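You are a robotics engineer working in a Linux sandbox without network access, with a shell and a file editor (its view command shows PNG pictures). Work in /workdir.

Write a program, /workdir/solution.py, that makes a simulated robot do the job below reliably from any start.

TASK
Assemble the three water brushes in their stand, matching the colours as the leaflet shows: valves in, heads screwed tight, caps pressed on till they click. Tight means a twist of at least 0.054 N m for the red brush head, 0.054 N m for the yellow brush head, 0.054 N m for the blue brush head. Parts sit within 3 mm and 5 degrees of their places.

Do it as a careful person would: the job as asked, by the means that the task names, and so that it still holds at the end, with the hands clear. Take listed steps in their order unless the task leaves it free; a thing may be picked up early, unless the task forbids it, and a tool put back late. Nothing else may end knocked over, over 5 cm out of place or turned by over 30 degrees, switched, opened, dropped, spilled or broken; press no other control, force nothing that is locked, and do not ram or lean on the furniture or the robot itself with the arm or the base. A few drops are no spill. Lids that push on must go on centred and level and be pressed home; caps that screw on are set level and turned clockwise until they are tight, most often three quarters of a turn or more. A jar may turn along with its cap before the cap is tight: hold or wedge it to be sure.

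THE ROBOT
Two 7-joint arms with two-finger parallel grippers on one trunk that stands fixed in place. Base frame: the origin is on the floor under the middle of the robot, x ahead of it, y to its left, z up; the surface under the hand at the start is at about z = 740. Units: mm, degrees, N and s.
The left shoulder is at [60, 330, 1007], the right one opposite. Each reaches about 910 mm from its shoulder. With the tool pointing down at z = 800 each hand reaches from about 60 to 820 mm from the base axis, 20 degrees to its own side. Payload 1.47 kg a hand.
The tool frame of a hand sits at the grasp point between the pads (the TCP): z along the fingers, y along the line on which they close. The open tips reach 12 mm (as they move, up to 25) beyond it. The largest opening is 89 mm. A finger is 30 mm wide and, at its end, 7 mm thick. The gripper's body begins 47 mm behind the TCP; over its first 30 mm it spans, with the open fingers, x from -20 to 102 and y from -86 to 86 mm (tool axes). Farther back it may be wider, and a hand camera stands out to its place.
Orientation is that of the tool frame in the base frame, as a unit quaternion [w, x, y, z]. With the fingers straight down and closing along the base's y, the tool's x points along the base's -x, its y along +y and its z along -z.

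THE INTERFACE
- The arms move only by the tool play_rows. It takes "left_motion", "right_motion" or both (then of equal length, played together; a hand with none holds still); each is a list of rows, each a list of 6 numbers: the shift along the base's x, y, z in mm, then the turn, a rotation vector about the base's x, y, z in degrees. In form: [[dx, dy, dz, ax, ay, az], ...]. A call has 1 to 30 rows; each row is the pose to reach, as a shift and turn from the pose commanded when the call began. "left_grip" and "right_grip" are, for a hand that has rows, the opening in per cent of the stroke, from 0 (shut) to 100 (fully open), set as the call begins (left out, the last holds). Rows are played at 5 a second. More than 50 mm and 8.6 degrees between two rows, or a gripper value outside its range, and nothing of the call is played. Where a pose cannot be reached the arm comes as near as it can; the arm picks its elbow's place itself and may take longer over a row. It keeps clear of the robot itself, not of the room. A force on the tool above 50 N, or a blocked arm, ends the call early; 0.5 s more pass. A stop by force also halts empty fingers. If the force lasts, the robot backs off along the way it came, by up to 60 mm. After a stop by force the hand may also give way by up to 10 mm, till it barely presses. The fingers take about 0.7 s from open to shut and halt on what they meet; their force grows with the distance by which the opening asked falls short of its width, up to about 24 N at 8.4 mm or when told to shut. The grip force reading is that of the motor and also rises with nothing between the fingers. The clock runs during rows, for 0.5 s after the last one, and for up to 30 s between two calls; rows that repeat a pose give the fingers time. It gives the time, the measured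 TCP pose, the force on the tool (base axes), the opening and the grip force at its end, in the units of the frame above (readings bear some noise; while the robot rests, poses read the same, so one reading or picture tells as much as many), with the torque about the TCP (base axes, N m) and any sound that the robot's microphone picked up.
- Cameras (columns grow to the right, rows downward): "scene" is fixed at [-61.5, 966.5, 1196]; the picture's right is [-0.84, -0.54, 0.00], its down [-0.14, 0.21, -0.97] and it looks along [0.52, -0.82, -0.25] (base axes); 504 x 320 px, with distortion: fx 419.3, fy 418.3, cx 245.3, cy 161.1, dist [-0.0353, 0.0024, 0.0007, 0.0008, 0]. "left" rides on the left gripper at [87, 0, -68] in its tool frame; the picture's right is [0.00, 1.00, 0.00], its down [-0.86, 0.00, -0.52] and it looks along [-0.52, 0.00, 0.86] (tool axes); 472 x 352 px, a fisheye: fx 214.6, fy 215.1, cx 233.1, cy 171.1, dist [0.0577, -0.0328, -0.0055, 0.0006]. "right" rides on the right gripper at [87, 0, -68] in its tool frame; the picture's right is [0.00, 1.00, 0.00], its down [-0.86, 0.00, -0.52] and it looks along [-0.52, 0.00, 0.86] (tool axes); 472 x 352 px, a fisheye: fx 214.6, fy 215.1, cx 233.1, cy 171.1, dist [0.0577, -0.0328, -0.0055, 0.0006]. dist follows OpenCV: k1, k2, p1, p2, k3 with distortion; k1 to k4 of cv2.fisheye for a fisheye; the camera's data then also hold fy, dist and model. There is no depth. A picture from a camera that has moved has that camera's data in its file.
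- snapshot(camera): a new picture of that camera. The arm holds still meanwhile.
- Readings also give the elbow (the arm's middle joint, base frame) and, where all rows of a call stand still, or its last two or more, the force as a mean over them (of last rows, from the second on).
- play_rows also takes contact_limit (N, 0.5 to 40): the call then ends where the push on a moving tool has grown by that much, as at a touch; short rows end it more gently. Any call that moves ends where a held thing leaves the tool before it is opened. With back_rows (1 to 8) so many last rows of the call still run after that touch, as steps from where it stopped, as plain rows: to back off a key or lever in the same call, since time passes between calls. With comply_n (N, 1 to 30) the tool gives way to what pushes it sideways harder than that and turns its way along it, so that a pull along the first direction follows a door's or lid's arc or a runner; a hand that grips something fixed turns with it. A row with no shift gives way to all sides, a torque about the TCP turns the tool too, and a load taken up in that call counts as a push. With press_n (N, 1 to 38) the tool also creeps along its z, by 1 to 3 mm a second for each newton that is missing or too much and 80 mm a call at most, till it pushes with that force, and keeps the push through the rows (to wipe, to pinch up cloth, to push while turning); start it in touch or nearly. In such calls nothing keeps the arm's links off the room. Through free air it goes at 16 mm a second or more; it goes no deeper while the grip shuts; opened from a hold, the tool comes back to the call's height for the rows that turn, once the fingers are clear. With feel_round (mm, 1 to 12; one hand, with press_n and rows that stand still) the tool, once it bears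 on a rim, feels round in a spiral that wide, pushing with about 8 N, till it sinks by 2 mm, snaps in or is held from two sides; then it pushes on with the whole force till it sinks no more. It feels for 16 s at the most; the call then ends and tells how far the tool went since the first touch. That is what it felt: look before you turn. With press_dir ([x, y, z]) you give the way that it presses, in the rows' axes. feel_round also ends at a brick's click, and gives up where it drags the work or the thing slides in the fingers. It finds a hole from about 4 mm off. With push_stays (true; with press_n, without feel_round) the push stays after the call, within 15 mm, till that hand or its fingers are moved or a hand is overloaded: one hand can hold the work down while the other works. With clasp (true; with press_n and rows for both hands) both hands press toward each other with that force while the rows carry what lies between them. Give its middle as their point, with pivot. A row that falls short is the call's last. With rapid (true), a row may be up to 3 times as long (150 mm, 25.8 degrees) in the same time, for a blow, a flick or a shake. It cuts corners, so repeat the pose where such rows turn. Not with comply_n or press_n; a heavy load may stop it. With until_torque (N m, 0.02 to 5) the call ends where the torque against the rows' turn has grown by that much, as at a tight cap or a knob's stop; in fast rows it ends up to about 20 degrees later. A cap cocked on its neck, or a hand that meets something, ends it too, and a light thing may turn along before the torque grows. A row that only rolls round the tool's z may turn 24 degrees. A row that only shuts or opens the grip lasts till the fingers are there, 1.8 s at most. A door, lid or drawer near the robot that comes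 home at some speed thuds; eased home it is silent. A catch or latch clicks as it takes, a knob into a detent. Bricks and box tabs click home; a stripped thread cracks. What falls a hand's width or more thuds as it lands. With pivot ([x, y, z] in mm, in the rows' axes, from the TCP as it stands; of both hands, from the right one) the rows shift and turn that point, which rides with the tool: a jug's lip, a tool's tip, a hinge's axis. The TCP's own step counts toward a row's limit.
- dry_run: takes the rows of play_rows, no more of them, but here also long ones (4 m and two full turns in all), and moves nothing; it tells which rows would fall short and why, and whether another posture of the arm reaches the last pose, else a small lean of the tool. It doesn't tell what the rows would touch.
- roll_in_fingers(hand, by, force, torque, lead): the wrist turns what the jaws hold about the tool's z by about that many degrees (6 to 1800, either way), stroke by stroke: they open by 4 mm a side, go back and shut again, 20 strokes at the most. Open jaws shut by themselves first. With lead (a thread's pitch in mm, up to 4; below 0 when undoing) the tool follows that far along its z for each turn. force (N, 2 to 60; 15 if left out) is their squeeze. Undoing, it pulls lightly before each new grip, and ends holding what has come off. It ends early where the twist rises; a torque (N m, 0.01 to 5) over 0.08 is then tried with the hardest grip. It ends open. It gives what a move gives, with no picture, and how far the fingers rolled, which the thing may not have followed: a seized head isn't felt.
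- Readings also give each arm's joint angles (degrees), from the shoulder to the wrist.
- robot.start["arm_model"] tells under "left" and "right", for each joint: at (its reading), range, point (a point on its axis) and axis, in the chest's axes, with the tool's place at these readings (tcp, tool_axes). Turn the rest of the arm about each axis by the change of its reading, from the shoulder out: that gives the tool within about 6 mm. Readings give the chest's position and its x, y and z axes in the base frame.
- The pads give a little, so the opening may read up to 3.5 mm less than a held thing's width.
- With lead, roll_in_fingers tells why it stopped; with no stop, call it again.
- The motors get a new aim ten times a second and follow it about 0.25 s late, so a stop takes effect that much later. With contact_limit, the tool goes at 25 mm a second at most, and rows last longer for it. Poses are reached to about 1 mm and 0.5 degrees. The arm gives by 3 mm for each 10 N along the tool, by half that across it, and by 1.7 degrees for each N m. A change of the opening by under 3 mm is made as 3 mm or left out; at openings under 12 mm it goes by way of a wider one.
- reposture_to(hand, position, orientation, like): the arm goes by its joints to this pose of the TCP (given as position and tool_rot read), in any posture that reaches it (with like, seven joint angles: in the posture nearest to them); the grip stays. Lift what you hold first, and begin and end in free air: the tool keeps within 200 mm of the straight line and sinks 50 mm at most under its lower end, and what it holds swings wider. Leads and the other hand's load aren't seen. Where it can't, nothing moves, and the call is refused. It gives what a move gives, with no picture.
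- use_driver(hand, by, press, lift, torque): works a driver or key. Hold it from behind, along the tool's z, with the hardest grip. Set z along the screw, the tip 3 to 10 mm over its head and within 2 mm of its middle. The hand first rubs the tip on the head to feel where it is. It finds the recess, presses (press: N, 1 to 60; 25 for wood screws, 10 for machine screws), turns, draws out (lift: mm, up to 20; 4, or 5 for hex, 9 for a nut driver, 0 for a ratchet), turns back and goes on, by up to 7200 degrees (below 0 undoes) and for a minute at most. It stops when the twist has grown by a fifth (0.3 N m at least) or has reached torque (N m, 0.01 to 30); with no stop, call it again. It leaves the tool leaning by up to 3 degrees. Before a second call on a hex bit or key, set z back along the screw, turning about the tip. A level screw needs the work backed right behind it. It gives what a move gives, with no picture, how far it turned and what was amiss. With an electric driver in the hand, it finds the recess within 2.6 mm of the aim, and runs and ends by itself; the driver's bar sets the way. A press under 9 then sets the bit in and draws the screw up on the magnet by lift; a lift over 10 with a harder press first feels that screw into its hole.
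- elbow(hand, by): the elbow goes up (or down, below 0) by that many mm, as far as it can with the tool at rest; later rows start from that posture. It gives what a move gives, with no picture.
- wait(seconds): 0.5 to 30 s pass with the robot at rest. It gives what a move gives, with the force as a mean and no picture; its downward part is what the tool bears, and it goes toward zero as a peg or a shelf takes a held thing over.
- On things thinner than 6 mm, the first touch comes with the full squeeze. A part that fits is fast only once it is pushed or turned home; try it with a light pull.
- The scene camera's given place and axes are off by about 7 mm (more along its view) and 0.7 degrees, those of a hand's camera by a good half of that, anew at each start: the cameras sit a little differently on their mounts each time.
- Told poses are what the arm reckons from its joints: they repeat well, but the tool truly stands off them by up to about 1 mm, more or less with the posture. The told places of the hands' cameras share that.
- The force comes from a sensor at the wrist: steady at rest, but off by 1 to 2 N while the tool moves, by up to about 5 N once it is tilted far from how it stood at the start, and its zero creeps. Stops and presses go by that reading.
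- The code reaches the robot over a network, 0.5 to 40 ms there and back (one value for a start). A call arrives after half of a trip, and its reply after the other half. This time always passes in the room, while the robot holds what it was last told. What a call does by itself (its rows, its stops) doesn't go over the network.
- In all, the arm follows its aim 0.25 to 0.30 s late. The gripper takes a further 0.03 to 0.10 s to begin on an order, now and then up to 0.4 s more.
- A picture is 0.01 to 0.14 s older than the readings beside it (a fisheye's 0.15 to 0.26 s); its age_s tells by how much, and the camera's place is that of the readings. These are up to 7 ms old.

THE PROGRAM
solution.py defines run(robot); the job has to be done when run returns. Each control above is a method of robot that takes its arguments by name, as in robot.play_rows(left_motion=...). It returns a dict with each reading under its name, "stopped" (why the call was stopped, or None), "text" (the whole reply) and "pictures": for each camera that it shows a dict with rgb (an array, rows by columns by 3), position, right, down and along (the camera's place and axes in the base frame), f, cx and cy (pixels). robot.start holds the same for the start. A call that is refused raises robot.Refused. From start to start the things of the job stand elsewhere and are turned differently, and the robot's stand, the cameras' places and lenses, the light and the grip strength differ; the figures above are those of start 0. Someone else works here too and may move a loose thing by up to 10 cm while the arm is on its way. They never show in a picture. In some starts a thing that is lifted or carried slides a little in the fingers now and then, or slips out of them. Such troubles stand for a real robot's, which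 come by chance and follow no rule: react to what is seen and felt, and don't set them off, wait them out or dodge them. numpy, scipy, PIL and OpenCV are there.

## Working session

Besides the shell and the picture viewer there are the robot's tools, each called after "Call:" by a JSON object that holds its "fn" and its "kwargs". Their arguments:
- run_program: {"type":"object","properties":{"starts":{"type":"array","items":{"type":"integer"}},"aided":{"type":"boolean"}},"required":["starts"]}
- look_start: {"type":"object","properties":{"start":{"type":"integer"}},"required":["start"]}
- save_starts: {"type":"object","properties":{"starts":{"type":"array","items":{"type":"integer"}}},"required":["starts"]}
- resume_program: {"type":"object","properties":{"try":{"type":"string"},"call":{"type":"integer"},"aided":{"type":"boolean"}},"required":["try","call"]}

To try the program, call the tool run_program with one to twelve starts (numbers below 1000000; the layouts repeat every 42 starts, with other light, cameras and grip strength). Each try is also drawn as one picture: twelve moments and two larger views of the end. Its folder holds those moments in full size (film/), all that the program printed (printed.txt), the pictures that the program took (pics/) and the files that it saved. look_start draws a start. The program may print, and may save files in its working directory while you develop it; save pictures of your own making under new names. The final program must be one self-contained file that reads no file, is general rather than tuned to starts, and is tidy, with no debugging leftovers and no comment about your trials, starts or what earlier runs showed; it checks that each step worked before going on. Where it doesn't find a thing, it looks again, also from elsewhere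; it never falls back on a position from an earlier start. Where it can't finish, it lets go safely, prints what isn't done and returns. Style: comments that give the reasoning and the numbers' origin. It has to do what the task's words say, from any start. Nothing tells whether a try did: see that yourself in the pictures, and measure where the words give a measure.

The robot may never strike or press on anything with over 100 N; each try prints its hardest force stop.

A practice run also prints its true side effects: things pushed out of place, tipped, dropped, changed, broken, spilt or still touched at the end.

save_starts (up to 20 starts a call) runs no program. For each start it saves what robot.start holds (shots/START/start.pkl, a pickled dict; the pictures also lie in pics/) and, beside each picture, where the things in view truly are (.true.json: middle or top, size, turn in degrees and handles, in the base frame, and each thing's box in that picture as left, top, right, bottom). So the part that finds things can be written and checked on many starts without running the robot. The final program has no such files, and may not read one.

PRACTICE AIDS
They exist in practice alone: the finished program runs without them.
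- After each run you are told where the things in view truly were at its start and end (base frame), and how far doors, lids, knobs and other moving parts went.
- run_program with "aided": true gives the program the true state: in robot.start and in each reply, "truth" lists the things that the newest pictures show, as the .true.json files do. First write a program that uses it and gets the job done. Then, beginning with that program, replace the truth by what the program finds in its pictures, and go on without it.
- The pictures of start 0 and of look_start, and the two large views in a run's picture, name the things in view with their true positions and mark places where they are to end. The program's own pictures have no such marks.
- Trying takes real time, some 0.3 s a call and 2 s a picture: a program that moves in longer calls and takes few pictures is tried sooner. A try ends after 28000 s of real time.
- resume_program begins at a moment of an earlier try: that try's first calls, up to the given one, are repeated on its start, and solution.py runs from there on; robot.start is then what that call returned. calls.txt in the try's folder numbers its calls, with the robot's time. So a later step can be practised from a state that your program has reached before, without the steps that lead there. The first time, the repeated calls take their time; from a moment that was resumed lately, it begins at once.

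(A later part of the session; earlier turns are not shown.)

Call:
{"fn": "run_program", "kwargs": {"starts": [138,140,141,142,143,144,145,146,147,148,149,151], "aided": true}}

```text
start 138: the program ran to its end; ended at 1329 s after 773 calls; force stops 0; side effects: pen yellow barrel is still touched; pen yellow head is still touched; picture: runs/027_start138/film.png
truly, at the start (base frame, mm): water brush stand middle [583.0, 13.0, 758.0], turned 68.0 degrees; red water brush barrel middle [605.0, 168.0, 768.0], turned -90.0 degrees; flow valve middle [802.0, 290.0, 746.0], turned -105.0 degrees; yellow water brush barrel middle [606.0, 292.0, 768.0], turned -90.0 degrees; flow valve middle [705.0, 138.0, 760.0], turned 114.0 degrees; blue water brush barrel middle [605.0, 230.0, 768.0], turned -90.0 degrees; flow valve middle [625.0, 334.0, 751.0], turned -77.0 degrees; red brush head middle [555.0, -208.0, 758.0], turned 72.0 degrees; red brush cap middle [550.0, -255.0, 759.0], turned -169.0 degrees; yellow brush head middle [750.0, -217.0, 749.0], turned 10.0 degrees; yellow brush cap middle [542.0, -147.0, 759.0], turned -43.0 degrees; blue brush head middle [767.0, -178.0, 749.0], turned 4.0 degrees; blue brush cap middle [721.0, -326.0, 758.0], turned 116.0 degrees; water brush parts board middle [635.0, -230.0, 748.0], turned -90.0 degrees; water brush parts board middle [634.0, 230.0, 751.0], turned -90.0 degrees
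truly, at the end (base frame, mm): water brush stand middle [583.0, 13.0, 758.0], turned 68.0 degrees; red water brush barrel middle [559.0, -37.0, 799.0], turned -115.0 degrees; yellow water brush barrel middle [444.0, 176.0, 789.0], turned -169.0 degrees; blue water brush barrel middle [601.0, 67.0, 799.0], turned -112.0 degrees; flow valve middle [601.0, 67.0, 851.0], turned -144.0 degrees; red brush head middle [559.0, -37.0, 867.0], turned -94.0 degrees; red brush cap middle [550.0, -255.0, 759.0], turned -169.0 degrees; yellow brush head middle [427.0, 203.0, 857.0], turned 25.0 degrees; yellow brush cap middle [542.0, -147.0, 759.0], turned -43.0 degrees; blue brush head middle [767.0, -178.0, 749.0], turned 4.0 degrees; blue brush cap middle [721.0, -326.0, 758.0], turned 116.0 degrees; water brush parts board middle [634.0, 230.0, 751.0], turned -90.0 degrees; red painting shirt middle [562.0, -537.0, 762.0], its own corners (two of the hem, then the upper outer ends) [[542.0, -579.0, 741.0], [577.0, -544.0, 762.0], [496.0, -621.0, 743.0], [637.0, -569.0, 741.0]], the middle of its top edge [484.0, -437.0, 744.0], 24% lying open
7 fast; clock 1328.6 real 2653 cpu 288

start 140: the program ran to its end; ended at 2200 s after 1282 calls; force stops 0; side effects: pen blue cap is still touched; pen red barrel is still touched; picture: runs/027_start140/film.png
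truly, at the start (base frame, mm): water brush stand middle [573.0, 98.0, 758.0], turned -97.0 degrees; red water brush barrel middle [600.0, 267.0, 768.0], turned -92.0 degrees; flow valve middle [540.0, 234.0, 760.0], turned 175.0 degrees; yellow water brush barrel middle [605.0, 391.0, 768.0], turned -92.0 degrees; flow valve middle [517.0, 436.0, 746.0], turned -70.0 degrees; blue water brush barrel middle [602.0, 329.0, 768.0], turned -92.0 degrees; flow valve middle [685.0, 269.0, 760.0], turned 147.0 degrees; red brush head middle [662.0, -213.0, 758.0], turned 101.0 degrees; red brush cap middle [597.0, -42.0, 759.0], turned 74.0 degrees; yellow brush head middle [598.0, -115.0, 758.0], turned -91.0 degrees; yellow brush cap middle [569.0, -142.0, 759.0], turned 10.0 degrees; blue brush head middle [748.0, -58.0, 750.0], turned -43.0 degrees; blue brush cap middle [624.0, -165.0, 759.0], turned -98.0 degrees; water brush parts board middle [632.0, -123.0, 748.0], turned -83.0 degrees; red painting shirt middle [562.0, -437.0, 762.0], its own corners (two of the hem, then the upper outer ends) [[542.0, -479.0, 741.0], [576.0, -444.0, 762.0], [496.0, -521.0, 743.0], [637.0, -469.0, 741.0]], the middle of its top edge [484.0, -337.0, 744.0], 24% lying open
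truly, at the end (base frame, mm): water brush stand middle [573.0, 98.0, 758.0], turned -97.0 degrees; red water brush barrel middle [411.0, 203.0, 791.0], turned 7.0 degrees; yellow water brush barrel middle [577.0, 98.0, 799.0], turned -101.0 degrees; flow valve middle [517.0, 436.0, 746.0], turned -70.0 degrees; blue water brush barrel middle [570.0, 42.0, 799.0], turned -99.0 degrees; red brush head middle [662.0, -213.0, 758.0], turned 101.0 degrees; red brush cap middle [597.0, -42.0, 759.0], turned 74.0 degrees; yellow brush head middle [577.0, 98.0, 868.0], turned -175.0 degrees; yellow brush cap middle [569.0, -142.0, 759.0], turned 10.0 degrees; blue brush head middle [570.0, 42.0, 870.0], turned 138.0 degrees; blue brush cap middle [428.0, 197.0, 836.0], turned -37.0 degrees; water brush parts board middle [631.0, 328.0, 751.0], turned -92.0 degrees; red painting shirt middle [562.0, -437.0, 762.0], its own corners (two of the hem, then the upper outer ends) [[542.0, -479.0, 741.0], [577.0, -444.0, 762.0], [496.0, -521.0, 743.0], [637.0, -469.0, 741.0]], the middle of its top edge [484.0, -337.0, 744.0], 24% lying open; water brush parts board middle [632.0, -123.0, 748.0], turned -83.0 degrees
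6 fast; clock 2200.3 real 4306 cpu 594

start 141: the program ran to its end; ended at 1577 s after 919 calls; force stops 0; side effects: none; picture: runs/027_start141/film.png
truly, at the start (base frame, mm): water brush stand middle [593.0, -45.0, 758.0], turned 15.0 degrees; red water brush barrel middle [622.0, 163.0, 768.0], turned -85.0 degrees; flow valve middle [748.0, 361.0, 746.0], turned -22.0 degrees; yellow water brush barrel middle [611.0, 287.0, 768.0], turned -85.0 degrees; flow valve middle [693.0, 134.0, 760.0], turned 115.0 degrees; blue water brush barrel middle [616.0, 225.0, 768.0], turned -85.0 degrees; flow valve middle [532.0, 176.0, 746.0], turned -78.0 degrees; red brush head middle [569.0, -293.0, 758.0], turned -22.0 degrees; red brush cap middle [642.0, -176.0, 759.0], turned -166.0 degrees; yellow brush head middle [683.0, -259.0, 758.0], turned 106.0 degrees; yellow brush cap middle [635.0, -247.0, 759.0], turned 100.0 degrees; blue brush head middle [578.0, -346.0, 752.0], turned -167.0 degrees; blue brush cap middle [526.0, -203.0, 756.0], turned -129.0 degrees; water brush parts board middle [635.0, -230.0, 748.0], turned -90.0 degrees
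truly, at the end (base frame, mm): water brush stand middle [593.0, -45.0, 758.0], turned 15.0 degrees; red water brush barrel middle [538.0, -56.0, 799.0], turned -166.0 degrees; flow valve middle [646.0, -27.0, 851.0], turned 112.0 degrees; yellow water brush barrel middle [592.0, -41.0, 799.0], turned -166.0 degrees; flow valve middle [538.0, -56.0, 851.0], turned 58.0 degrees; blue water brush barrel middle [646.0, -27.0, 799.0], turned -167.0 degrees; flow valve middle [592.0, -42.0, 851.0], turned -154.0 degrees; red brush head middle [538.0, -56.0, 867.0], turned -121.0 degrees; red brush cap middle [538.0, -56.0, 890.0], turned 157.0 degrees; yellow brush head middle [592.0, -41.0, 868.0], turned 168.0 degrees; yellow brush cap middle [592.0, -41.0, 890.0], turned -105.0 degrees; blue brush head middle [646.0, -27.0, 870.0], turned -125.0 degrees; blue brush cap middle [646.0, -27.0, 890.0], turned -94.0 degrees; red painting shirt middle [562.0, -537.0, 762.0], its own corners (two of the hem, then the upper outer ends) [[542.0, -579.0, 741.0], [577.0, -544.0, 762.0], [496.0, -621.0, 743.0], [637.0, -569.0, 741.0]], the middle of its top edge [484.0, -437.0, 744.0], 24% lying open
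12 fast; clock 1576.9 real 3204 cpu 283

start 142: the program ran to its end; ended at 1468 s after 844 calls; force stops 0; side effects: pen yellow barrel is still touched; pen yellow head is still touched; picture: runs/027_start142/film.png
truly, at the start (base frame, mm): water brush stand middle [564.0, -37.0, 758.0], turned -92.0 degrees; red water brush barrel middle [606.0, 118.0, 768.0], turned -90.0 degrees; flow valve middle [582.0, 295.0, 746.0], turned 0.0 degrees; yellow water brush barrel middle [606.0, 242.0, 768.0], turned -90.0 degrees; flow valve middle [596.0, 65.0, 746.0], turned 19.0 degrees; blue water brush barrel middle [606.0, 180.0, 768.0], turned -90.0 degrees; flow valve middle [691.0, 131.0, 760.0], turned 47.0 degrees; red brush head middle [570.0, -252.0, 758.0], turned -21.0 degrees; red brush cap middle [618.0, -251.0, 759.0], turned -29.0 degrees; yellow brush head middle [648.0, -311.0, 759.0], turned -1.0 degrees; yellow brush cap middle [718.0, -382.0, 759.0], turned -139.0 degrees; blue brush head middle [527.0, -343.0, 755.0], turned -121.0 degrees; blue brush cap middle [661.0, -256.0, 759.0], turned 144.0 degrees; water brush parts board middle [635.0, 180.0, 751.0], turned -90.0 degrees; water brush parts board middle [634.0, -321.0, 748.0], turned -93.0 degrees
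truly, at the end (base frame, mm): water brush stand middle [564.0, -37.0, 758.0], turned -92.0 degrees; red water brush barrel middle [570.0, 19.0, 799.0], turned -93.0 degrees; flow valve middle [571.0, 19.0, 851.0], turned 88.0 degrees; yellow water brush barrel middle [435.0, -158.0, 791.0], turned 164.0 degrees; flow valve middle [427.0, -154.0, 842.0], turned -88.0 degrees; blue water brush barrel middle [566.0, -93.0, 799.0], turned -93.0 degrees; flow valve middle [566.0, -93.0, 851.0], turned 125.0 degrees; red brush head middle [570.0, -252.0, 758.0], turned -21.0 degrees; red brush cap middle [618.0, -251.0, 759.0], turned -29.0 degrees; yellow brush head middle [424.0, -152.0, 865.0], turned -87.0 degrees; yellow brush cap middle [718.0, -382.0, 759.0], turned -139.0 degrees; blue brush head middle [566.0, -93.0, 870.0], turned -122.0 degrees; blue brush cap middle [661.0, -256.0, 759.0], turned 144.0 degrees; water brush parts board middle [634.0, -321.0, 748.0], turned -93.0 degrees; water brush parts board middle [635.0, 180.0, 751.0], turned -90.0 degrees
7 fast; clock 1468.0 real 2850 cpu 307

start 143: the program ran to its end; ended at 1433 s after 834 calls; force stops 0; side effects: none; picture: runs/027_start143/film.png
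truly, at the start (base frame, mm): water brush stand middle [658.0, -12.0, 758.0], turned -32.0 degrees; red water brush barrel middle [656.0, 168.0, 768.0], turned -90.0 degrees; flow valve middle [732.0, 377.0, 746.0], turned -7.0 degrees; yellow water brush barrel middle [656.0, 292.0, 768.0], turned -90.0 degrees; flow valve middle [683.0, 336.0, 751.0], turned -112.0 degrees; blue water brush barrel middle [656.0, 230.0, 768.0], turned -90.0 degrees; flow valve middle [705.0, 138.0, 760.0], turned -121.0 degrees; red brush head middle [587.0, -275.0, 758.0], turned 66.0 degrees; red brush cap middle [758.0, -171.0, 759.0], turned -4.0 degrees; yellow brush head middle [676.0, -319.0, 758.0], turned 86.0 degrees; yellow brush cap middle [507.0, -238.0, 750.0], turned 178.0 degrees; blue brush head middle [688.0, -152.0, 758.0], turned 79.0 degrees; blue brush cap middle [829.0, -350.0, 750.0], turned 169.0 degrees; water brush parts board middle [685.0, 230.0, 751.0], turned -90.0 degrees; water brush parts board middle [675.0, -232.0, 748.0], turned -91.0 degrees
truly, at the end (base frame, mm): water brush stand middle [658.0, -12.0, 758.0], turned -32.0 degrees; red water brush barrel middle [613.0, 21.0, 799.0], turned -35.0 degrees; flow valve middle [660.0, -9.0, 851.0], turned 117.0 degrees; yellow water brush barrel middle [660.0, -9.0, 799.0], turned -35.0 degrees; flow valve middle [707.0, -39.0, 851.0], turned -51.0 degrees; blue water brush barrel middle [707.0, -39.0, 799.0], turned -33.0 degrees; flow valve middle [613.0, 21.0, 851.0], turned 161.0 degrees; red brush head middle [613.0, 21.0, 867.0], turned -125.0 degrees; red brush cap middle [613.0, 21.0, 891.0], turned -122.0 degrees; yellow brush head middle [660.0, -9.0, 868.0], turned -129.0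 degrees; yellow brush cap middle [660.0, -9.0, 890.0], turned 168.0 degrees; blue brush head middle [707.0, -39.0, 870.0], turned -119.0 degrees; blue brush cap middle [707.0, -39.0, 890.0], turned -116.0 degrees; red painting shirt middle [612.0, -537.0, 762.0], its own corners (two of the hem, then the upper outer ends) [[592.0, -579.0, 741.0], [627.0, -544.0, 762.0], [546.0, -621.0, 743.0], [687.0, -569.0, 741.0]], the middle of its top edge [534.0, -437.0, 744.0], 24% lying open
12 fast; clock 1433.2 real 2914 cpu 229

start 144: the program ran to its end; ended at 2777 s after 1716 calls; force stops 0; side effects: none; picture: runs/027_start144/film.png
truly, at the start (base frame, mm): water brush stand middle [574.0, -113.0, 758.0], turned -16.0 degrees; red water brush barrel middle [609.0, 66.0, 768.0], turned -92.0 degrees; flow valve middle [772.0, 74.0, 750.0], turned 123.0 degrees; yellow water brush barrel middle [614.0, 190.0, 768.0], turned -92.0 degrees; flow valve middle [526.0, 190.0, 746.0], turned -86.0 degrees; blue water brush barrel middle [611.0, 128.0, 768.0], turned -92.0 degrees; flow valve middle [738.0, 274.0, 746.0], turned -41.0 degrees; red brush head middle [809.0, -312.0, 750.0], turned -172.0 degrees; red brush cap middle [720.0, -272.0, 759.0], turned -46.0 degrees; yellow brush head middle [617.0, -268.0, 759.0], turned -37.0 degrees; yellow brush cap middle [661.0, -317.0, 759.0], turned -79.0 degrees; blue brush head middle [535.0, -415.0, 759.0], turned -78.0 degrees; blue brush cap middle [563.0, -245.0, 759.0], turned -127.0 degrees; water brush parts board middle [635.0, -330.0, 748.0], turned -90.0 degrees; water brush parts board middle [640.0, 127.0, 751.0], turned -92.0 degrees; red painting shirt middle [562.0,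 -637.0, 762.0], its own corners (two of the hem, then the upper outer ends) [[542.0, -679.0, 741.0], [577.0, -644.0, 762.0], [496.0, -721.0, 743.0], [637.0, -669.0, 741.0]], the middle of its top edge [484.0, -537.0, 744.0], 24% lying open
truly, at the end (base frame, mm): water brush stand middle [574.0, -113.0, 758.0], turned -16.0 degrees; red water brush barrel middle [521.0, -94.0, 799.0], turned 161.0 degrees; yellow water brush barrel middle [480.0, -202.0, 749.0], turned 90.0 degrees; blue water brush barrel middle [628.0, -125.0, 799.0], turned 162.0 degrees; red brush head middle [521.0, -94.0, 867.0], turned 176.0 degrees; red brush cap middle [521.0, -94.0, 890.0], turned 164.0 degrees; yellow brush head middle [405.0, -202.0, 750.0], turned 91.0 degrees; yellow brush cap middle [661.0, -318.0, 759.0], turned -79.0 degrees; blue brush head middle [628.0, -125.0, 870.0], turned -123.0 degrees; blue brush cap middle [628.0, -125.0, 890.0], turned -132.0 degrees; red painting shirt middle [562.0, -637.0, 762.0], its own corners (two of the hem, then the upper outer ends) [[542.0, -679.0, 741.0], [577.0, -644.0, 762.0], [496.0, -721.0, 743.0], [637.0, -669.0, 741.0]], the middle of its top edge [484.0, -537.0, 744.0], 24% lying open; water brush parts board middle [635.0, -330.0, 748.0], turned -90.0 degrees
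9 fast; clock 2776.9 real 5174 cpu 537

start 145: the program ran to its end; ended at 1571 s after 934 calls; force stops 0; side effects: none; picture: runs/027_start145/film.png
truly, at the start (base frame, mm): water brush stand middle [520.0, -3.0, 758.0], turned 38.0 degrees; red water brush barrel middle [566.0, 169.0, 768.0], turned -100.0 degrees; flow valve middle [767.0, 258.0, 746.0], turned -89.0 degrees; yellow water brush barrel middle [587.0, 292.0, 768.0], turned -100.0 degrees; flow valve middle [637.0, 374.0, 746.0], turned 133.0 degrees; blue water brush barrel middle [577.0, 230.0, 768.0], turned -100.0 degrees; flow valve middle [669.0, 276.0, 760.0], turned -73.0 degrees; red brush head middle [467.0, -170.0, 750.0], turned -162.0 degrees; red brush cap middle [726.0, -110.0, 750.0], turned 73.0 degrees; yellow brush head middle [726.0, -245.0, 759.0], turned -172.0 degrees; yellow brush cap middle [619.0, -177.0, 759.0], turned 111.0 degrees; blue brush head middle [494.0, -291.0, 750.0], turned 28.0 degrees; blue brush cap middle [523.0, -240.0, 755.0], turned -108.0 degrees; water brush parts board middle [635.0, -230.0, 748.0], turned -90.0 degrees; water brush parts board middle [605.0, 225.0, 751.0], turned -100.0 degrees
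truly, at the end (base frame, mm): water brush stand middle [520.0, -3.0, 758.0], turned 38.0 degrees; red water brush barrel middle [474.0, -34.0, 799.0], turned -144.0 degrees; flow valve middle [518.0, 0.0, 851.0], turned 62.0 degrees; yellow water brush barrel middle [518.0, 1.0, 799.0], turned -144.0 degrees; flow valve middle [473.0, -34.0, 851.0], turned 157.0 degrees; blue water brush barrel middle [562.0, 35.0, 799.0], turned -143.0 degrees; flow valve middle [562.0, 35.0, 851.0], turned 137.0 degrees; red brush head middle [474.0, -34.0, 867.0], turned 155.0 degrees; red brush cap middle [474.0, -34.0, 890.0], turned -172.0 degrees; yellow brush head middle [518.0, 1.0, 868.0], turned 128.0 degrees; yellow brush cap middle [518.0, 1.0, 890.0], turned 133.0 degrees; blue brush head middle [562.0, 35.0, 870.0], turned 158.0 degrees; blue brush cap middle [562.0, 35.0, 891.0], turned 39.0 degrees; red painting shirt middle [562.0, -537.0, 762.0], its own corners (two of the hem, then the upper outer ends) [[542.0, -579.0, 741.0], [577.0, -544.0, 762.0], [496.0, -621.0, 743.0], [637.0, -569.0, 741.0]], the middle of its top edge [484.0, -437.0, 744.0], 24% lying open; water brush parts board middle [606.0, 225.0, 751.0], turned -100.0 degrees
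12 fast; clock 1571.1 real 3336 cpu 292

start 146: the program ran to its end; ended at 2257 s after 1364 calls; force stops 0; side effects: none; picture: runs/027_start146/film.png
truly, at the start (base frame, mm): water brush stand middle [586.0, 51.0, 758.0], turned -8.0 degrees; red water brush barrel middle [606.0, 168.0, 768.0], turned -90.0 degrees; flow valve middle [526.0, 159.0, 751.0], turned -60.0 degrees; yellow water brush barrel middle [606.0, 292.0, 768.0], turned -90.0 degrees; flow valve middle [698.0, 140.0, 760.0], turned -145.0 degrees; blue water brush barrel middle [606.0, 230.0, 768.0], turned -90.0 degrees; flow valve middle [665.0, 337.0, 751.0], turned 11.0 degrees; red brush head middle [716.0, -213.0, 758.0], turned 109.0 degrees; red brush cap middle [630.0, -155.0, 759.0], turned -180.0 degrees; yellow brush head middle [669.0, -194.0, 758.0], turned -99.0 degrees; yellow brush cap middle [811.0, -329.0, 750.0], turned -44.0 degrees; blue brush head middle [677.0, -376.0, 750.0], turned 70.0 degrees; blue brush cap middle [460.0, -265.0, 750.0], turned -163.0 degrees; water brush parts board middle [635.0, -230.0, 748.0], turned -90.0 degrees
truly, at the end (base frame, mm): water brush stand middle [584.0, 52.0, 758.0], turned -27.0 degrees; red water brush barrel middle [536.0, 81.0, 799.0], turned 151.0 degrees; yellow water brush barrel middle [439.0, 161.0, 750.0], turned 4.0 degrees; blue water brush barrel middle [636.0, 30.0, 799.0], turned 153.0 degrees; red brush head middle [536.0, 81.0, 867.0], turned -136.0 degrees; red brush cap middle [536.0, 81.0, 890.0], turned -145.0 degrees; yellow brush head middle [364.0, 160.0, 750.0], turned 90.0 degrees; yellow brush cap middle [811.0, -329.0, 750.0], turned -44.0 degrees;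 blue brush head middle [636.0, 30.0, 870.0], turned -15.0 degrees; blue brush cap middle [635.0, 30.0, 891.0], turned -106.0 degrees; red painting shirt middle [562.0, -537.0, 762.0], its own corners (two of the hem, then the upper outer ends) [[542.0, -579.0, 741.0], [576.0, -544.0, 762.0], [495.0, -621.0, 743.0], [636.0, -569.0, 741.0]], the middle of its top edge [484.0, -437.0, 744.0], 24% lying open
9 fast; clock 2256.9 real 4224 cpu 455

start 147: the program ran to its end; ended at 1238 s after 716 calls; force stops 0; side effects: none; picture: runs/027_start147/film.png
truly, at the start (base frame, mm): water brush stand middle [545.0, 26.0, 758.0], turned -44.0 degrees; red water brush barrel middle [588.0, 238.0, 768.0], turned -108.0 degrees; flow valve middle [552.0, 384.0, 751.0], turned 152.0 degrees; yellow water brush barrel middle [626.0, 356.0, 768.0], turned -108.0 degrees; flow valve middle [782.0, 269.0, 746.0], turned 73.0 degrees; blue water brush barrel middle [607.0, 297.0, 768.0], turned -108.0 degrees; flow valve middle [726.0, 352.0, 760.0], turned -174.0 degrees; red brush head middle [517.0, -122.0, 750.0], turned -136.0 degrees; red brush cap middle [665.0, -361.0, 750.0], turned -62.0 degrees; yellow brush head middle [727.0, -176.0, 759.0], turned 38.0 degrees; yellow brush cap middle [603.0, -103.0, 759.0], turned 75.0 degrees; blue brush head middle [591.0, -158.0, 758.0], turned 29.0 degrees; blue brush cap middle [553.0, -251.0, 759.0], turned -45.0 degrees; water brush parts board middle [635.0, 288.0, 751.0], turned -108.0 degrees; water brush parts board middle [635.0, -180.0, 748.0], turned -90.0 degrees
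truly, at the end (base frame, mm): water brush stand middle [545.0, 26.0, 758.0], turned -44.0 degrees; red water brush barrel middle [507.0, 67.0, 799.0], turned -46.0 degrees; flow valve middle [588.0, -11.0, 851.0], turned -101.0 degrees; yellow water brush barrel middle [548.0, 28.0, 799.0], turned -44.0 degrees; blue water brush barrel middle [588.0, -11.0, 799.0], turned -45.0 degrees; flow valve middle [547.0, 28.0, 851.0], turned 57.0 degrees; red brush head middle [507.0, 67.0, 867.0], turned -47.0 degrees; red brush cap middle [507.0, 67.0, 890.0], turned 63.0 degrees; yellow brush head middle [548.0, 28.0, 868.0], turned -106.0 degrees; yellow brush cap middle [548.0, 28.0, 891.0], turned -131.0 degrees; blue brush head middle [588.0, -11.0, 870.0], turned -151.0 degrees; blue brush cap middle [588.0, -10.0, 891.0], turned -115.0 degrees; red painting shirt middle [562.0, -487.0, 762.0], its own corners (two of the hem, then the upper outer ends) [[542.0, -529.0, 741.0], [576.0, -494.0, 762.0], [495.0, -571.0, 743.0], [636.0, -519.0, 741.0]], the middle of its top edge [484.0, -387.0, 744.0], 24% lying open; water brush parts board middle [635.0, 288.0, 751.0], turned -108.0 degrees
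12 fast; clock 1237.7 real 2715 cpu 218

start 148: the program ran to its end; ended at 3201 s after 1879 calls; force stops 0; side effects: none; picture: runs/027_start148/film.png
truly, at the start (base frame, mm): water brush stand middle [520.0, -4.0, 758.0], turned 61.0 degrees; red water brush barrel middle [577.0, 206.0, 768.0], turned -95.0 degrees; flow valve middle [715.0, 214.0, 751.0], turned -127.0 degrees; yellow water brush barrel middle [588.0, 330.0, 768.0], turned -95.0 degrees; flow valve middle [656.0, 268.0, 760.0], turned 175.0 degrees; blue water brush barrel middle [583.0, 268.0, 768.0], turned -95.0 degrees; flow valve middle [713.0, 167.0, 751.0], turned 60.0 degrees; red brush head middle [656.0, -253.0, 758.0], turned -148.0 degrees; red brush cap middle [729.0, -154.0, 759.0], turned -56.0 degrees; yellow brush head middle [765.0, -304.0, 750.0], turned 16.0 degrees; yellow brush cap middle [534.0, -203.0, 758.0], turned -53.0 degrees; blue brush head middle [668.0, -138.0, 758.0], turned -116.0 degrees; blue brush cap middle [663.0, -209.0, 759.0], turned -95.0 degrees; water brush parts board middle [635.0, -230.0, 748.0], turned -90.0 degrees; water brush parts board middle [611.0, 266.0, 751.0], turned -95.0 degrees
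truly, at the end (base frame, mm): water brush stand middle [520.0, -4.0, 758.0], turned 61.0 degrees; red water brush barrel middle [489.0, -51.0, 799.0], turned -121.0 degrees; flow valve middle [715.0, 214.0, 751.0], turned -127.0 degrees; yellow water brush barrel middle [517.0, -2.0, 799.0], turned -119.0 degrees; blue water brush barrel middle [380.0, 200.0, 791.0], turned 180.0 degrees; red brush head middle [489.0, -51.0, 867.0], turned -129.0 degrees; red brush cap middle [489.0, -51.0, 890.0], turned 166.0 degrees; yellow brush head middle [517.0, -2.0, 868.0], turned 142.0 degrees; yellow brush cap middle [517.0, -2.0, 890.0], turned -146.0 degrees; blue brush head middle [668.0, -138.0, 759.0], turned -116.0 degrees; blue brush cap middle [663.0, -209.0, 759.0], turned -95.0 degrees; red painting shirt middle [562.0, -537.0, 762.0], its own corners (two of the hem, then the upper outer ends) [[542.0, -579.0, 741.0], [577.0, -544.0, 762.0], [496.0, -621.0, 743.0], [637.0, -569.0, 741.0]], the middle of its top edge [484.0, -437.0, 744.0], 24% lying open; water brush parts board middle [611.0, 266.0, 751.0], turned -95.0 degrees
8 fast; clock 3200.7 real 5996 cpu 817

start 149: the program ran to its end; ended at 1479 s after 875 calls; force stops 0; side effects: none; picture: runs/027_start149/film.png
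truly, at the start (base frame, mm): water brush stand middle [554.0, -51.0, 758.0], turned 0.0 degrees; red water brush barrel middle [606.0, 168.0, 768.0], turned -90.0 degrees; flow valve middle [612.0, 261.0, 760.0], turned -56.0 degrees; yellow water brush barrel middle [606.0, 292.0, 768.0], turned -90.0 degrees; blue water brush barrel middle [606.0, 230.0, 768.0], turned -90.0 degrees; flow valve middle [715.0, 70.0, 746.0], turned 52.0 degrees; red brush head middle [694.0, -274.0, 759.0], turned 2.0 degrees; red brush cap middle [626.0, -316.0, 759.0], turned -53.0 degrees; yellow brush head middle [623.0, -159.0, 759.0], turned 180.0 degrees; yellow brush cap middle [724.0, -152.0, 759.0], turned -2.0 degrees; blue brush head middle [583.0, -191.0, 759.0], turned 138.0 degrees; blue brush cap middle [591.0, -267.0, 759.0], turned -129.0 degrees; water brush parts board middle [635.0, -230.0, 748.0], turned -90.0 degrees; water brush parts board middle [635.0, 230.0, 751.0], turned -90.0 degrees
truly, at the end (base frame, mm): water brush stand middle [554.0, -51.0, 758.0], turned 0.0 degrees; red water brush barrel middle [498.0, -47.0, 799.0], turned 180.0 degrees; yellow water brush barrel middle [554.0, -47.0, 799.0], turned 177.0 degrees; blue water brush barrel middle [610.0, -48.0, 799.0], turned 178.0 degrees; red brush head middle [498.0, -47.0, 867.0], turned -78.0 degrees; red brush cap middle [498.0, -47.0, 890.0], turned -136.0 degrees; yellow brush head middle [554.0, -47.0, 868.0], turned -130.0 degrees; yellow brush cap middle [554.0, -47.0, 890.0], turned -75.0 degrees; blue brush head middle [610.0, -48.0, 870.0], turned -110.0 degrees; blue brush cap middle [610.0, -48.0, 890.0], turned -81.0 degrees; red painting shirt middle [562.0, -537.0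, 762.0], its own corners (two of the hem, then the upper outer ends) [[542.0, -579.0, 741.0], [577.0, -544.0, 762.0], [496.0, -621.0, 743.0], [637.0, -569.0, 741.0]], the middle of its top edge [484.0, -437.0, 744.0], 24% lying open
12 fast; clock 1478.8 real 3011 cpu 239

start 151: the program ran to its end; ended at 1195 s after 716 calls; force stops 0; side effects: none; picture: runs/027_start151/film.png
truly, at the start (base frame, mm): water brush stand middle [536.0, -17.0, 758.0], turned 40.0 degrees; red water brush barrel middle [586.0, 165.0, 768.0], turned -78.0 degrees; flow valve middle [687.0, 190.0, 764.0], turned -3.0 degrees; yellow water brush barrel middle [560.0, 287.0, 768.0], turned -78.0 degrees; flow valve middle [706.0, 252.0, 751.0], turned 130.0 degrees; blue water brush barrel middle [573.0, 226.0, 768.0], turned -78.0 degrees; flow valve middle [694.0, 297.0, 751.0], turned -38.0 degrees; red brush head middle [688.0, -389.0, 750.0], turned 104.0 degrees; red brush cap middle [560.0, -328.0, 759.0], turned 121.0 degrees; yellow brush head middle [554.0, -290.0, 758.0], turned -41.0 degrees; yellow brush cap middle [627.0, -183.0, 759.0], turned 90.0 degrees; blue brush head middle [562.0, -206.0, 758.0], turned -11.0 degrees; blue brush cap middle [626.0, -320.0, 758.0], turned 38.0 degrees; water brush parts board middle [601.0, 232.0, 751.0], turned -78.0 degrees; red painting shirt middle [562.0, -537.0, 762.0], its own corners (two of the hem, then the upper outer ends) [[542.0, -579.0, 741.0], [577.0, -544.0, 762.0], [496.0, -621.0, 743.0], [637.0, -569.0, 741.0]], the middle of its top edge [484.0, -437.0, 744.0], 24% lying open
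truly, at the end (base frame, mm): water brush stand middle [536.0, -17.0, 758.0], turned 40.0 degrees; red water brush barrel middle [490.0, -50.0, 799.0], turned -142.0 degrees; flow valve middle [533.0, -14.0, 851.0], turned -43.0 degrees; yellow water brush barrel middle [533.0, -14.0, 799.0], turned -142.0 degrees; flow valve middle [490.0, -50.0, 851.0], turned 76.0 degrees; blue water brush barrel middle [576.0, 22.0, 799.0], turned -142.0 degrees; flow valve middle [576.0, 22.0, 851.0], turned -90.0 degrees; red brush head middle [490.0, -50.0, 867.0], turned -24.0 degrees; red brush cap middle [490.0, -50.0, 890.0], turned -152.0 degrees; yellow brush head middle [533.0, -14.0, 868.0], turned 101.0 degrees; yellow brush cap middle [533.0, -14.0, 890.0], turned -117.0 degrees; blue brush head middle [576.0, 22.0, 870.0], turned 147.0 degrees; blue brush cap middle [576.0, 22.0, 890.0], turned 131.0 degrees; red painting shirt middle [562.0, -537.0, 762.0], its own corners (two of the hem, then the upper outer ends) [[542.0, -579.0, 741.0], [577.0, -544.0, 762.0], [496.0, -621.0, 743.0], [637.0, -569.0, 741.0]], the middle of its top edge [484.0, -437.0, 744.0], 24% lying open; water brush parts board middle [601.0, 232.0, 751.0], turned -78.0 degrees
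12 fast; clock 1194.8 real 2603 cpu 188
```

```bash
cd /workdir; for s in 138 140 142 144 146 148; do echo "== $s"; grep -A7 "INJECT" runs/027_start$s/trace.txt | grep -vE "pic [0-9]|sight_brush|^--|snap |^pretend" | cut -c1-170 | head -22; done
```

```text
== 138
INJECT barrel
     brush 0.78 [559.  -36.5 850. ]
   over right [559.3 -37.4 837.7] lean 0 [('barrel', [558.0, -37.0, 799.0], 0)]
     shut 20.7
INJECT valve
     brush 0.86 [580.1  15.  850. ]
   over left [579.9  14.8 877. ] lean 0 [('barrel', [579.0, 15.0, 799.0], 0), ('valve', [580.0, 15.0, 851.0], 0)]
     shut 12.0
INJECT head
     brush 0.59 [580.1  14.6 850. ]
   over left [580.2  14.8 875.7] lean 0 [('valve', [580.0, 14.0, 851.0], 0), ('barrel', [580.0, 14.0, 799.0], 0), ('head', [580.0, 14.0, 874.0], 0)]
     shut 19.6
== 140
INJECT barrel
     brush 0.77 [584.2 153.  850. ]
   over left [584.6 153.6 837.7] lean 0 [('barrel', [584.0, 153.0, 799.0], 0)]
     shut 21.2
INJECT cap
     brush 0.64 [569.6  42.2 850. ]
   over left [570.7  41.7 914.8] lean 0 [('barrel', [570.0, 42.0, 799.0], 0), ('valve', [570.0, 42.0, 851.0], 0), ('head', [570.0, 42.0, 870.0], 0), ('cap', [570.0, 43.0,
     shut 19.2
== 142
INJECT barrel
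     brush 0.59 [567.  -35.5 850. ]
   over right [567.9 -35.5 837.7] lean 0 [('barrel', [568.0, -37.0, 799.0], 0)]
     shut 20.8
INJECT valve
     brush 0.79 [567.4 -35.3 850. ]
   over right [568.5 -35.7 877. ] lean 0 [('barrel', [568.0, -37.0, 799.0], 0), ('valve', [568.0, -37.0, 851.0], 0)]
     shut 11.6
INJECT head
     brush 0.58 [567.4 -35.6 850. ]
   over right [567.4 -35.5 875.7] lean 0 [('barrel', [569.0, -37.0, 799.0], 0), ('valve', [569.0, -37.0, 851.0], 0), ('head', [569.0, -37.0, 874.0], 0)]
     shut 19.6
== 144
INJECT barrel
     brush 0.76 [ 628.5 -124.9  850. ]
   over right [ 628.9 -124.4  837.7] lean 0 [('barrel', [628.0, -125.0, 799.0], 0)]
     shut 20.4
INJECT valve
     brush 0.64 [ 574.7 -109.3  850. ]
   over right [ 574.9 -108.8  877. ] lean 0 [('barrel', [575.0, -109.0, 799.0], 0), ('valve', [574.0, -109.0, 851.0], 0)]
     shut 11.9
INJECT head
     brush 0.63 [ 574.9 -109.4  850. ]
   over right [ 574.8 -108.4  875.7] lean 0 [('barrel', [575.0, -110.0, 799.0], 0), ('valve', [575.0, -109.0, 851.0], 0), ('head', [575.0, -110.0, 874.0], 0)]
     shut 19.0
INJECT cap
     brush 0.66 [ 627.9 -124.9  850. ]
   over right [ 628.6 -124.3  914.8] lean 0 [('valve', [628.0, -125.0, 851.0], 0), ('barrel', [628.0, -125.0, 799.0], 0), ('head', [628.0, -125.0, 870.0], 0), ('cap', [62
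     shut 19.7
== 146
INJECT barrel
     brush 0.49 [586.4  55.1 850. ]
   over left [586.9  54.5 837.7] lean 0 [('barrel', [586.0, 55.0, 799.0], 0)]
     shut 18.4
INJECT valve
     brush 0.80 [585.4  54.8 850. ]
   over left [585.8  54.5 877. ] lean 0 [('valve', [586.0, 55.0, 851.0], 0), ('barrel', [586.0, 55.0, 799.0], 0)]
     shut 11.5
INJECT head
     brush 0.61 [585.3  55.  850. ]
   over left [585.8  54.3 875.7] lean 0 [('barrel', [586.0, 56.0, 799.0], 0), ('valve', [586.0, 56.0, 851.0], 0), ('head', [586.0, 56.0, 874.0], 0)]
     shut 19.6
INJECT cap
     brush 0.72 [635.2  29.7 850. ]
   over left [635.9  29.  914.8] lean 0 [('valve', [636.0, 29.0, 851.0], 0), ('barrel', [636.0, 30.0, 799.0], 0), ('head', [636.0, 30.0, 870.0], 0), ('cap', [636.0, 30.0,
     shut 19.3
== 148
INJECT barrel
     brush 0.80 [543.3  46.6 850. ]
   over left [544.1  47.1 837.7] lean 0 [('barrel', [544.0, 46.0, 799.0], 0)]
     shut 20.0
INJECT cap
     brush 0.51 [515.6  -2.7 850. ]
   over right [516.1  -2.1 914.8] lean 0 [('barrel', [516.0, -2.0, 799.0], 0), ('valve', [516.0, -2.0, 851.0], 0), ('head', [516.0, -2.0, 868.0], 0), ('cap', [517.0, -2.0
     shut 19.1
```

```bash
cd /workdir && for s in 138 140 146 148; do echo "== $s"; grep -E "INJECT|snap [0-9]|LAY|heard|STOCK|PUT|touch lay_down" runs/027_start$s/trace.txt | sed -E 's/stand \[.*//; s/  +/ /g; s/snap [0-9]+ //' | grep -v "pretend\|can't reach its place" | cut -c1-110 | head -42 | tr '\n' '|'; echo; done
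```

```text
== 138
STOCK 80.5 |PUT blue barrel blue t=143.7|PUT red barrel red t=206.3|INJECT barrel|LAY red barrel t=270.4| touch lay_down lim 2 at [ 419.4 -161.1 829.4] short [-0.5 -0.9 6. ] F [-0.1 -0.3 1. ] w 20.7|STOCK 308.1 | t=342.6 the red barrel isn't where it seemed to be|STOCK 414.4 |PUT yellow barrel yellow t=470.3| t=526.4 the red barrel isn't where it seemed to be|STOCK 554.0 |PUT red barrel red t=593.7|PUT valve red t=671.7|PUT valve yellow t=730.8|INJECT valve|LAY valve t=775.0| touch lay_down lim 2 at [419.7 200.4 777.4] short [0.1 0. 5.8] F [ 0.5 -0.3 1. ] w 12.0|STOCK 813.6 |LAY valve t=870.9| touch lay_down lim 2 at [424.9 79.7 768.4] short [-0.7 -0.3 5.3] F [1.1 0.3 0.8] w 11.6|PUT valve yellow t=911.9|PUT valve blue t=986.8|PUT red head red t=1053.8|PUT yellow head yellow t=1256.2|INJECT head|LAY yellow head t=1305.3| t=1308.7 the left hand was held up on its way|LAY yellow head t=1308.7| t=1309.5 the left hand was held up on its way|LAY yellow head t=1309.5| t=1310.4 the left hand was held up on its way|LAY yellow head t=1310.4| t=1311.3 the left hand was held up on its way|LAY yellow head t=1311.3| t=1312.2 the left hand was held up on its way|LAY yellow head t=1312.2| t=1313.0 the left hand was held up on its way|LAY yellow head t=1313.0| t=1313.9 the left hand was held up on its way|LAY yellow head t=1313.9| t=1314.8 the left hand was held up on its way|
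== 140
STOCK 85.3 |PUT yellow barrel yellow t=153.6|PUT red barrel red t=219.5|INJECT barrel|LAY red barrel t=277.7| touch lay_down lim 2 at [420.1 199.6 829.6] short [0.1 0.2 6. ] F [ 0.5 -0.4 -0.3] w 21.2|STOCK 313.7 | t=348.6 the red barrel isn't where it seemed to be|STOCK 417.8 |PUT blue barrel blue t=471.9| t=525.3 the red barrel isn't where it seemed to be|STOCK 554.4 | t=586.5 the red barrel isn't where it seemed to be|STOCK 655.1 | t=689.8 the red barrel isn't where it seemed to be|STOCK 757.5 | t=795.4 the red barrel isn't where it seemed to be|STOCK 864.5 | t=903.1 the red barrel isn't where it seemed to be|STOCK 971.3 | t=1010.8 the red barrel isn't where it seemed to be|STOCK 1079.7 | t=1119.3 the red barrel isn't where it seemed to be|STOCK 1190.6 | t=1230.9 the red barrel isn't where it seemed to be|STOCK 1298.8 | t=1334.2 the red barrel isn't where it seemed to be|STOCK 1404.5 | t=1448.2 the red barrel isn't where it seemed to be|STOCK 1519.0 | t=1560.8 the red barrel isn't where it seemed to be|STOCK 1633.4 | t=1673.3 the red barrel isn't where it seemed to be|STOCK 1697.5 |PUT valve yellow t=1747.7|PUT valve blue t=1804.9|PUT yellow head yellow t=1870.5|PUT blue head blue t=2003.8|PUT blue cap blue t=2142.4|INJECT cap|LAY blue cap t=2186.8| t=2191.0 the left hand was held up on its way|
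== 146
STOCK 80.7 |PUT blue barrel blue t=143.7|PUT yellow barrel yellow t=204.0|INJECT barrel|LAY yellow barrel t=257.9| touch lay_down lim 2 at [419.8 200.3 830.5] short [ 0.1 -0. 6.9] F [ 0.5 -0.4 0.3] w 14.8|STOCK 292.3 |PUT yellow barrel yellow t=341.1|PUT red barrel red t=413.9|PUT valve red t=484.7|PUT valve yellow t=544.4|INJECT valve|LAY valve t=588.3| touch lay_down lim 2 at [419.8 200.2 776.6] short [-0. 0.1 5.8] F [ 0.3 -0.4 0.5] w 11.5|STOCK 624.5 |PUT valve yellow t=668.3|PUT valve blue t=724.6|PUT blue head blue t=788.7|PUT yellow head yellow t=916.3|INJECT head|LAY yellow head t=968.3| touch lay_down lim 3 at [422.2 198.4 833. ] short [ 0.4 -0.9 40. ] F [ 0.1 -0.1 1.3] w 18.7|STOCK 999.9 |PUT red head red t=1041.7|PUT yellow head yellow t=1202.3| t=1211.3 the valve of the yellow brush doesn't show as it should|PUT yellow head yellow t=1211.3| t=1214.7 the valve of the yellow brush doesn't show as it should|PUT yellow head yellow t=1214.7| t=1218.1 the valve of the yellow brush doesn't show as it should|LAY yellow head t=1218.1| touch lay_down lim 2 at [373.9 160.6 771.2] short [0.1 0.6 5.8] F [-0.1 0.2 0.9] w 19.3|STOCK 1330.3 | t=1359.1 the valve isn't where it seemed to be|STOCK 1433.3 | t=1466.8 the valve isn't where it seemed to be|STOCK 1534.2 | t=1567.9 the valve isn't where it seemed to be|STOCK 1641.3 | t=1662.0 the right hand finds no place to look from| t=1663.0 the right hand finds no place to look from| t=1663.9 the right hand finds no place to look from|
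== 148
STOCK 82.3 |PUT red barrel red t=145.6| t=145.6 the left hand can't put the red barrel in as it holds it|PUT red barrel red t=145.6| t=145.6 the left hand can't put the red barrel in as it holds it|PUT red barrel red t=145.6| t=145.6 the left hand can't put the red barrel in as it holds it|LAY red barrel t=145.6| touch lay_down lim 2 at [352.8 199.7 769.1] short [ 0.4 -0.3 6.3] F [-0.4 0. 1. ] w 20.0|STOCK 231.2 |PUT red barrel red t=293.1|PUT blue barrel blue t=364.5|INJECT barrel|LAY blue barrel t=420.9| touch lay_down lim 2 at [380.2 199.6 829.3] short [ 0.2 -0. 5.9] F [-0.4 -0.2 0.7] w 20.0|STOCK 455.8 | t=489.8 the blue barrel isn't where it seemed to be|STOCK 556.0 |PUT yellow barrel yellow t=609.0| t=652.6 no barrel is in sight|STOCK 677.4 | t=713.9 the blue barrel isn't where it seemed to be|STOCK 780.7 | t=780.7 no barrel is in sight|STOCK 867.0 | t=867.0 no barrel is in sight|STOCK 960.2 | t=960.2 no barrel is in sight|STOCK 1054.5 | t=1054.5 no barrel is in sight|STOCK 1148.4 | t=1148.4 no barrel is in sight|STOCK 1243.4 | t=1243.4 no barrel is in sight|STOCK 1333.6 | t=1333.6 no barrel is in sight|STOCK 1423.0 | t=1423.0 no barrel is in sight|STOCK 1513.1 | t=1513.1 no barrel is in sight|STOCK 1601.3 | t=1601.3 no barrel is in sight|
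```

```bash
cd /workdir && grep -A14 "LAY yellow head t=1305" runs/027_start138/trace.txt | cut -c1-260; grep -A8 "LAY blue cap" runs/027_start140/trace.txt | cut -c1-260 | head -12; grep -B12 -A6 "t=145.6 the left" runs/027_start148/trace.txt | cut -c1-200 | head -30; python tools/sum.py 027 | grep -E "^14[13579]|^151" | cut -c1-420
```

```text
LAY yellow head t=1305.3
  snap 5 t=1308.7 the left hand was held up on its way
the left hand was held up on its way
LAY yellow head t=1308.7
  snap 6 t=1309.5 the left hand was held up on its way
the left hand was held up on its way
LAY yellow head t=1309.5
  snap 7 t=1310.4 the left hand was held up on its way
the left hand was held up on its way
LAY yellow head t=1310.4
  snap 8 t=1311.3 the left hand was held up on its way
the left hand was held up on its way
LAY yellow head t=1311.3
  snap 9 t=1312.2 the left hand was held up on its way
the left hand was held up on its way
LAY blue cap t=2186.8
  snap 17 t=2191.0 the left hand was held up on its way
the left hand was held up on its way
LAY blue cap t=2191.0
  snap 18 t=2192.0 the left hand was held up on its way
the left hand was held up on its way
LAY blue cap t=2192.0
  snap 19 t=2192.8 the left hand was held up on its way
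the left hand was held up on its way
LAY blue cap t=2192.8
  snap 20 t=2193.6 the left hand was held up on its way
the left hand was held up on its way
   calib right True [ 0.59  3.59 -4.87]
STOCK 82.3 stand [516.  -2. 776.] boards 2 clutter 1 ['red cap [ 729. -154.  758.]', 'blue head [ 652. -130.  758.]', 'red head [ 664. -265.  759.]', 'blue barrel [582. 268. 769.]', 'blue cap [ 663. -
EXAMINE red barrel left t=115.5 [577. 207. 769.]
  pic 14 examine t=127.8
  pic 15 examine t=132.6
   examined red barrel [577.  206.4 768.4] [ 1.   -0.09  0.  ] err [-0.   0.4  0.4] tilt 90/90
PICK red barrel left t=132.6 pitch 70 side 1 tip [-2.25 70.  ] open 29.0 merit 1.24 tilt 20
  pic 16 pick t=137.5
     come_down fit 0.93 [525.7 211.6 767.8]
     shut 20.0
   picked w 20.0
PUT red barrel red t=145.6
  snap 0 t=145.6 the left hand can't put the red barrel in as it holds it
the left hand can't put the red barrel in as it holds it
PUT red barrel red t=145.6
  snap 1 t=145.6 the left hand can't put the red barrel in as it holds it
the left hand can't put the red barrel in as it holds it
PUT red barrel red t=145.6
  snap 2 t=145.6 the left hand can't put the red barrel in as it holds it
the left hand can't put the red barrel in as it holds it
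LAY red barrel t=145.6
     touch lay_down lim 2 at [352.8 199.7 769.1] short [ 0.4 -0.3  6.3] F [-0.4  0.   1. ] w 20.0
  pic 17 survey t=169.3
  pic 18 survey t=172.3
  pic 19 survey t=177.1
141: 423 stand isn't where it was; 442 SLIP; 446 hopoff; 446 left hand was held up on its way; 567 LAY; 671 SHOVE x3; 776 valve MISS; 859 LAY; 1437 stand isn't where it was; 1565 All three brushes are assembled.; 1565 END 1576.9 real 3204 cpu 283
143: 209 LAY; 271 outofreach; 341 LAY; 370 blue barrel MISS; 584 fingers met something on their way down to valve; 694 stand isn't where it was x2; 1420 All three brushes are assembled.; 1420 END 1433.2 real 2914 cpu 229
145: 299 stand isn't where it was; 314 left hand can't put red barrel in as it holds it x2; 314 LAY; 639 valve MISS; 704 fingers met something on their way down to valve x2; 1057 stand isn't where it was; 1479 LAY; 1549 hopoff; 1560 All three brushes are assembled.; 1560 END 1571.1 real 3336 cpu 292
147: 284 left hand finds no clear way; 353 SLIP; 356 hopoff; 356 left hand was held up on its way; 502 stand isn't where it was x2; 1224 All three brushes are assembled.; 1224 END 1237.7 real 2715 cpu 218
149: 467 stand isn't where it was; 693 valve of yellow brush doesn't show as it should; 748 yellow head doesn't go in; 751 valve of yellow brush doesn't show as it should; 751 LAY x2; 1272 stand isn't where it was; 1288 hopoff; 1465 All three brushes are assembled.; 1465 END 1478.8 real 3011 cpu 239
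151: 283 stand isn't where it was x2; 1182 All three brushes are assembled.; 1182 END 1194.8 real 2603 cpu 188
```

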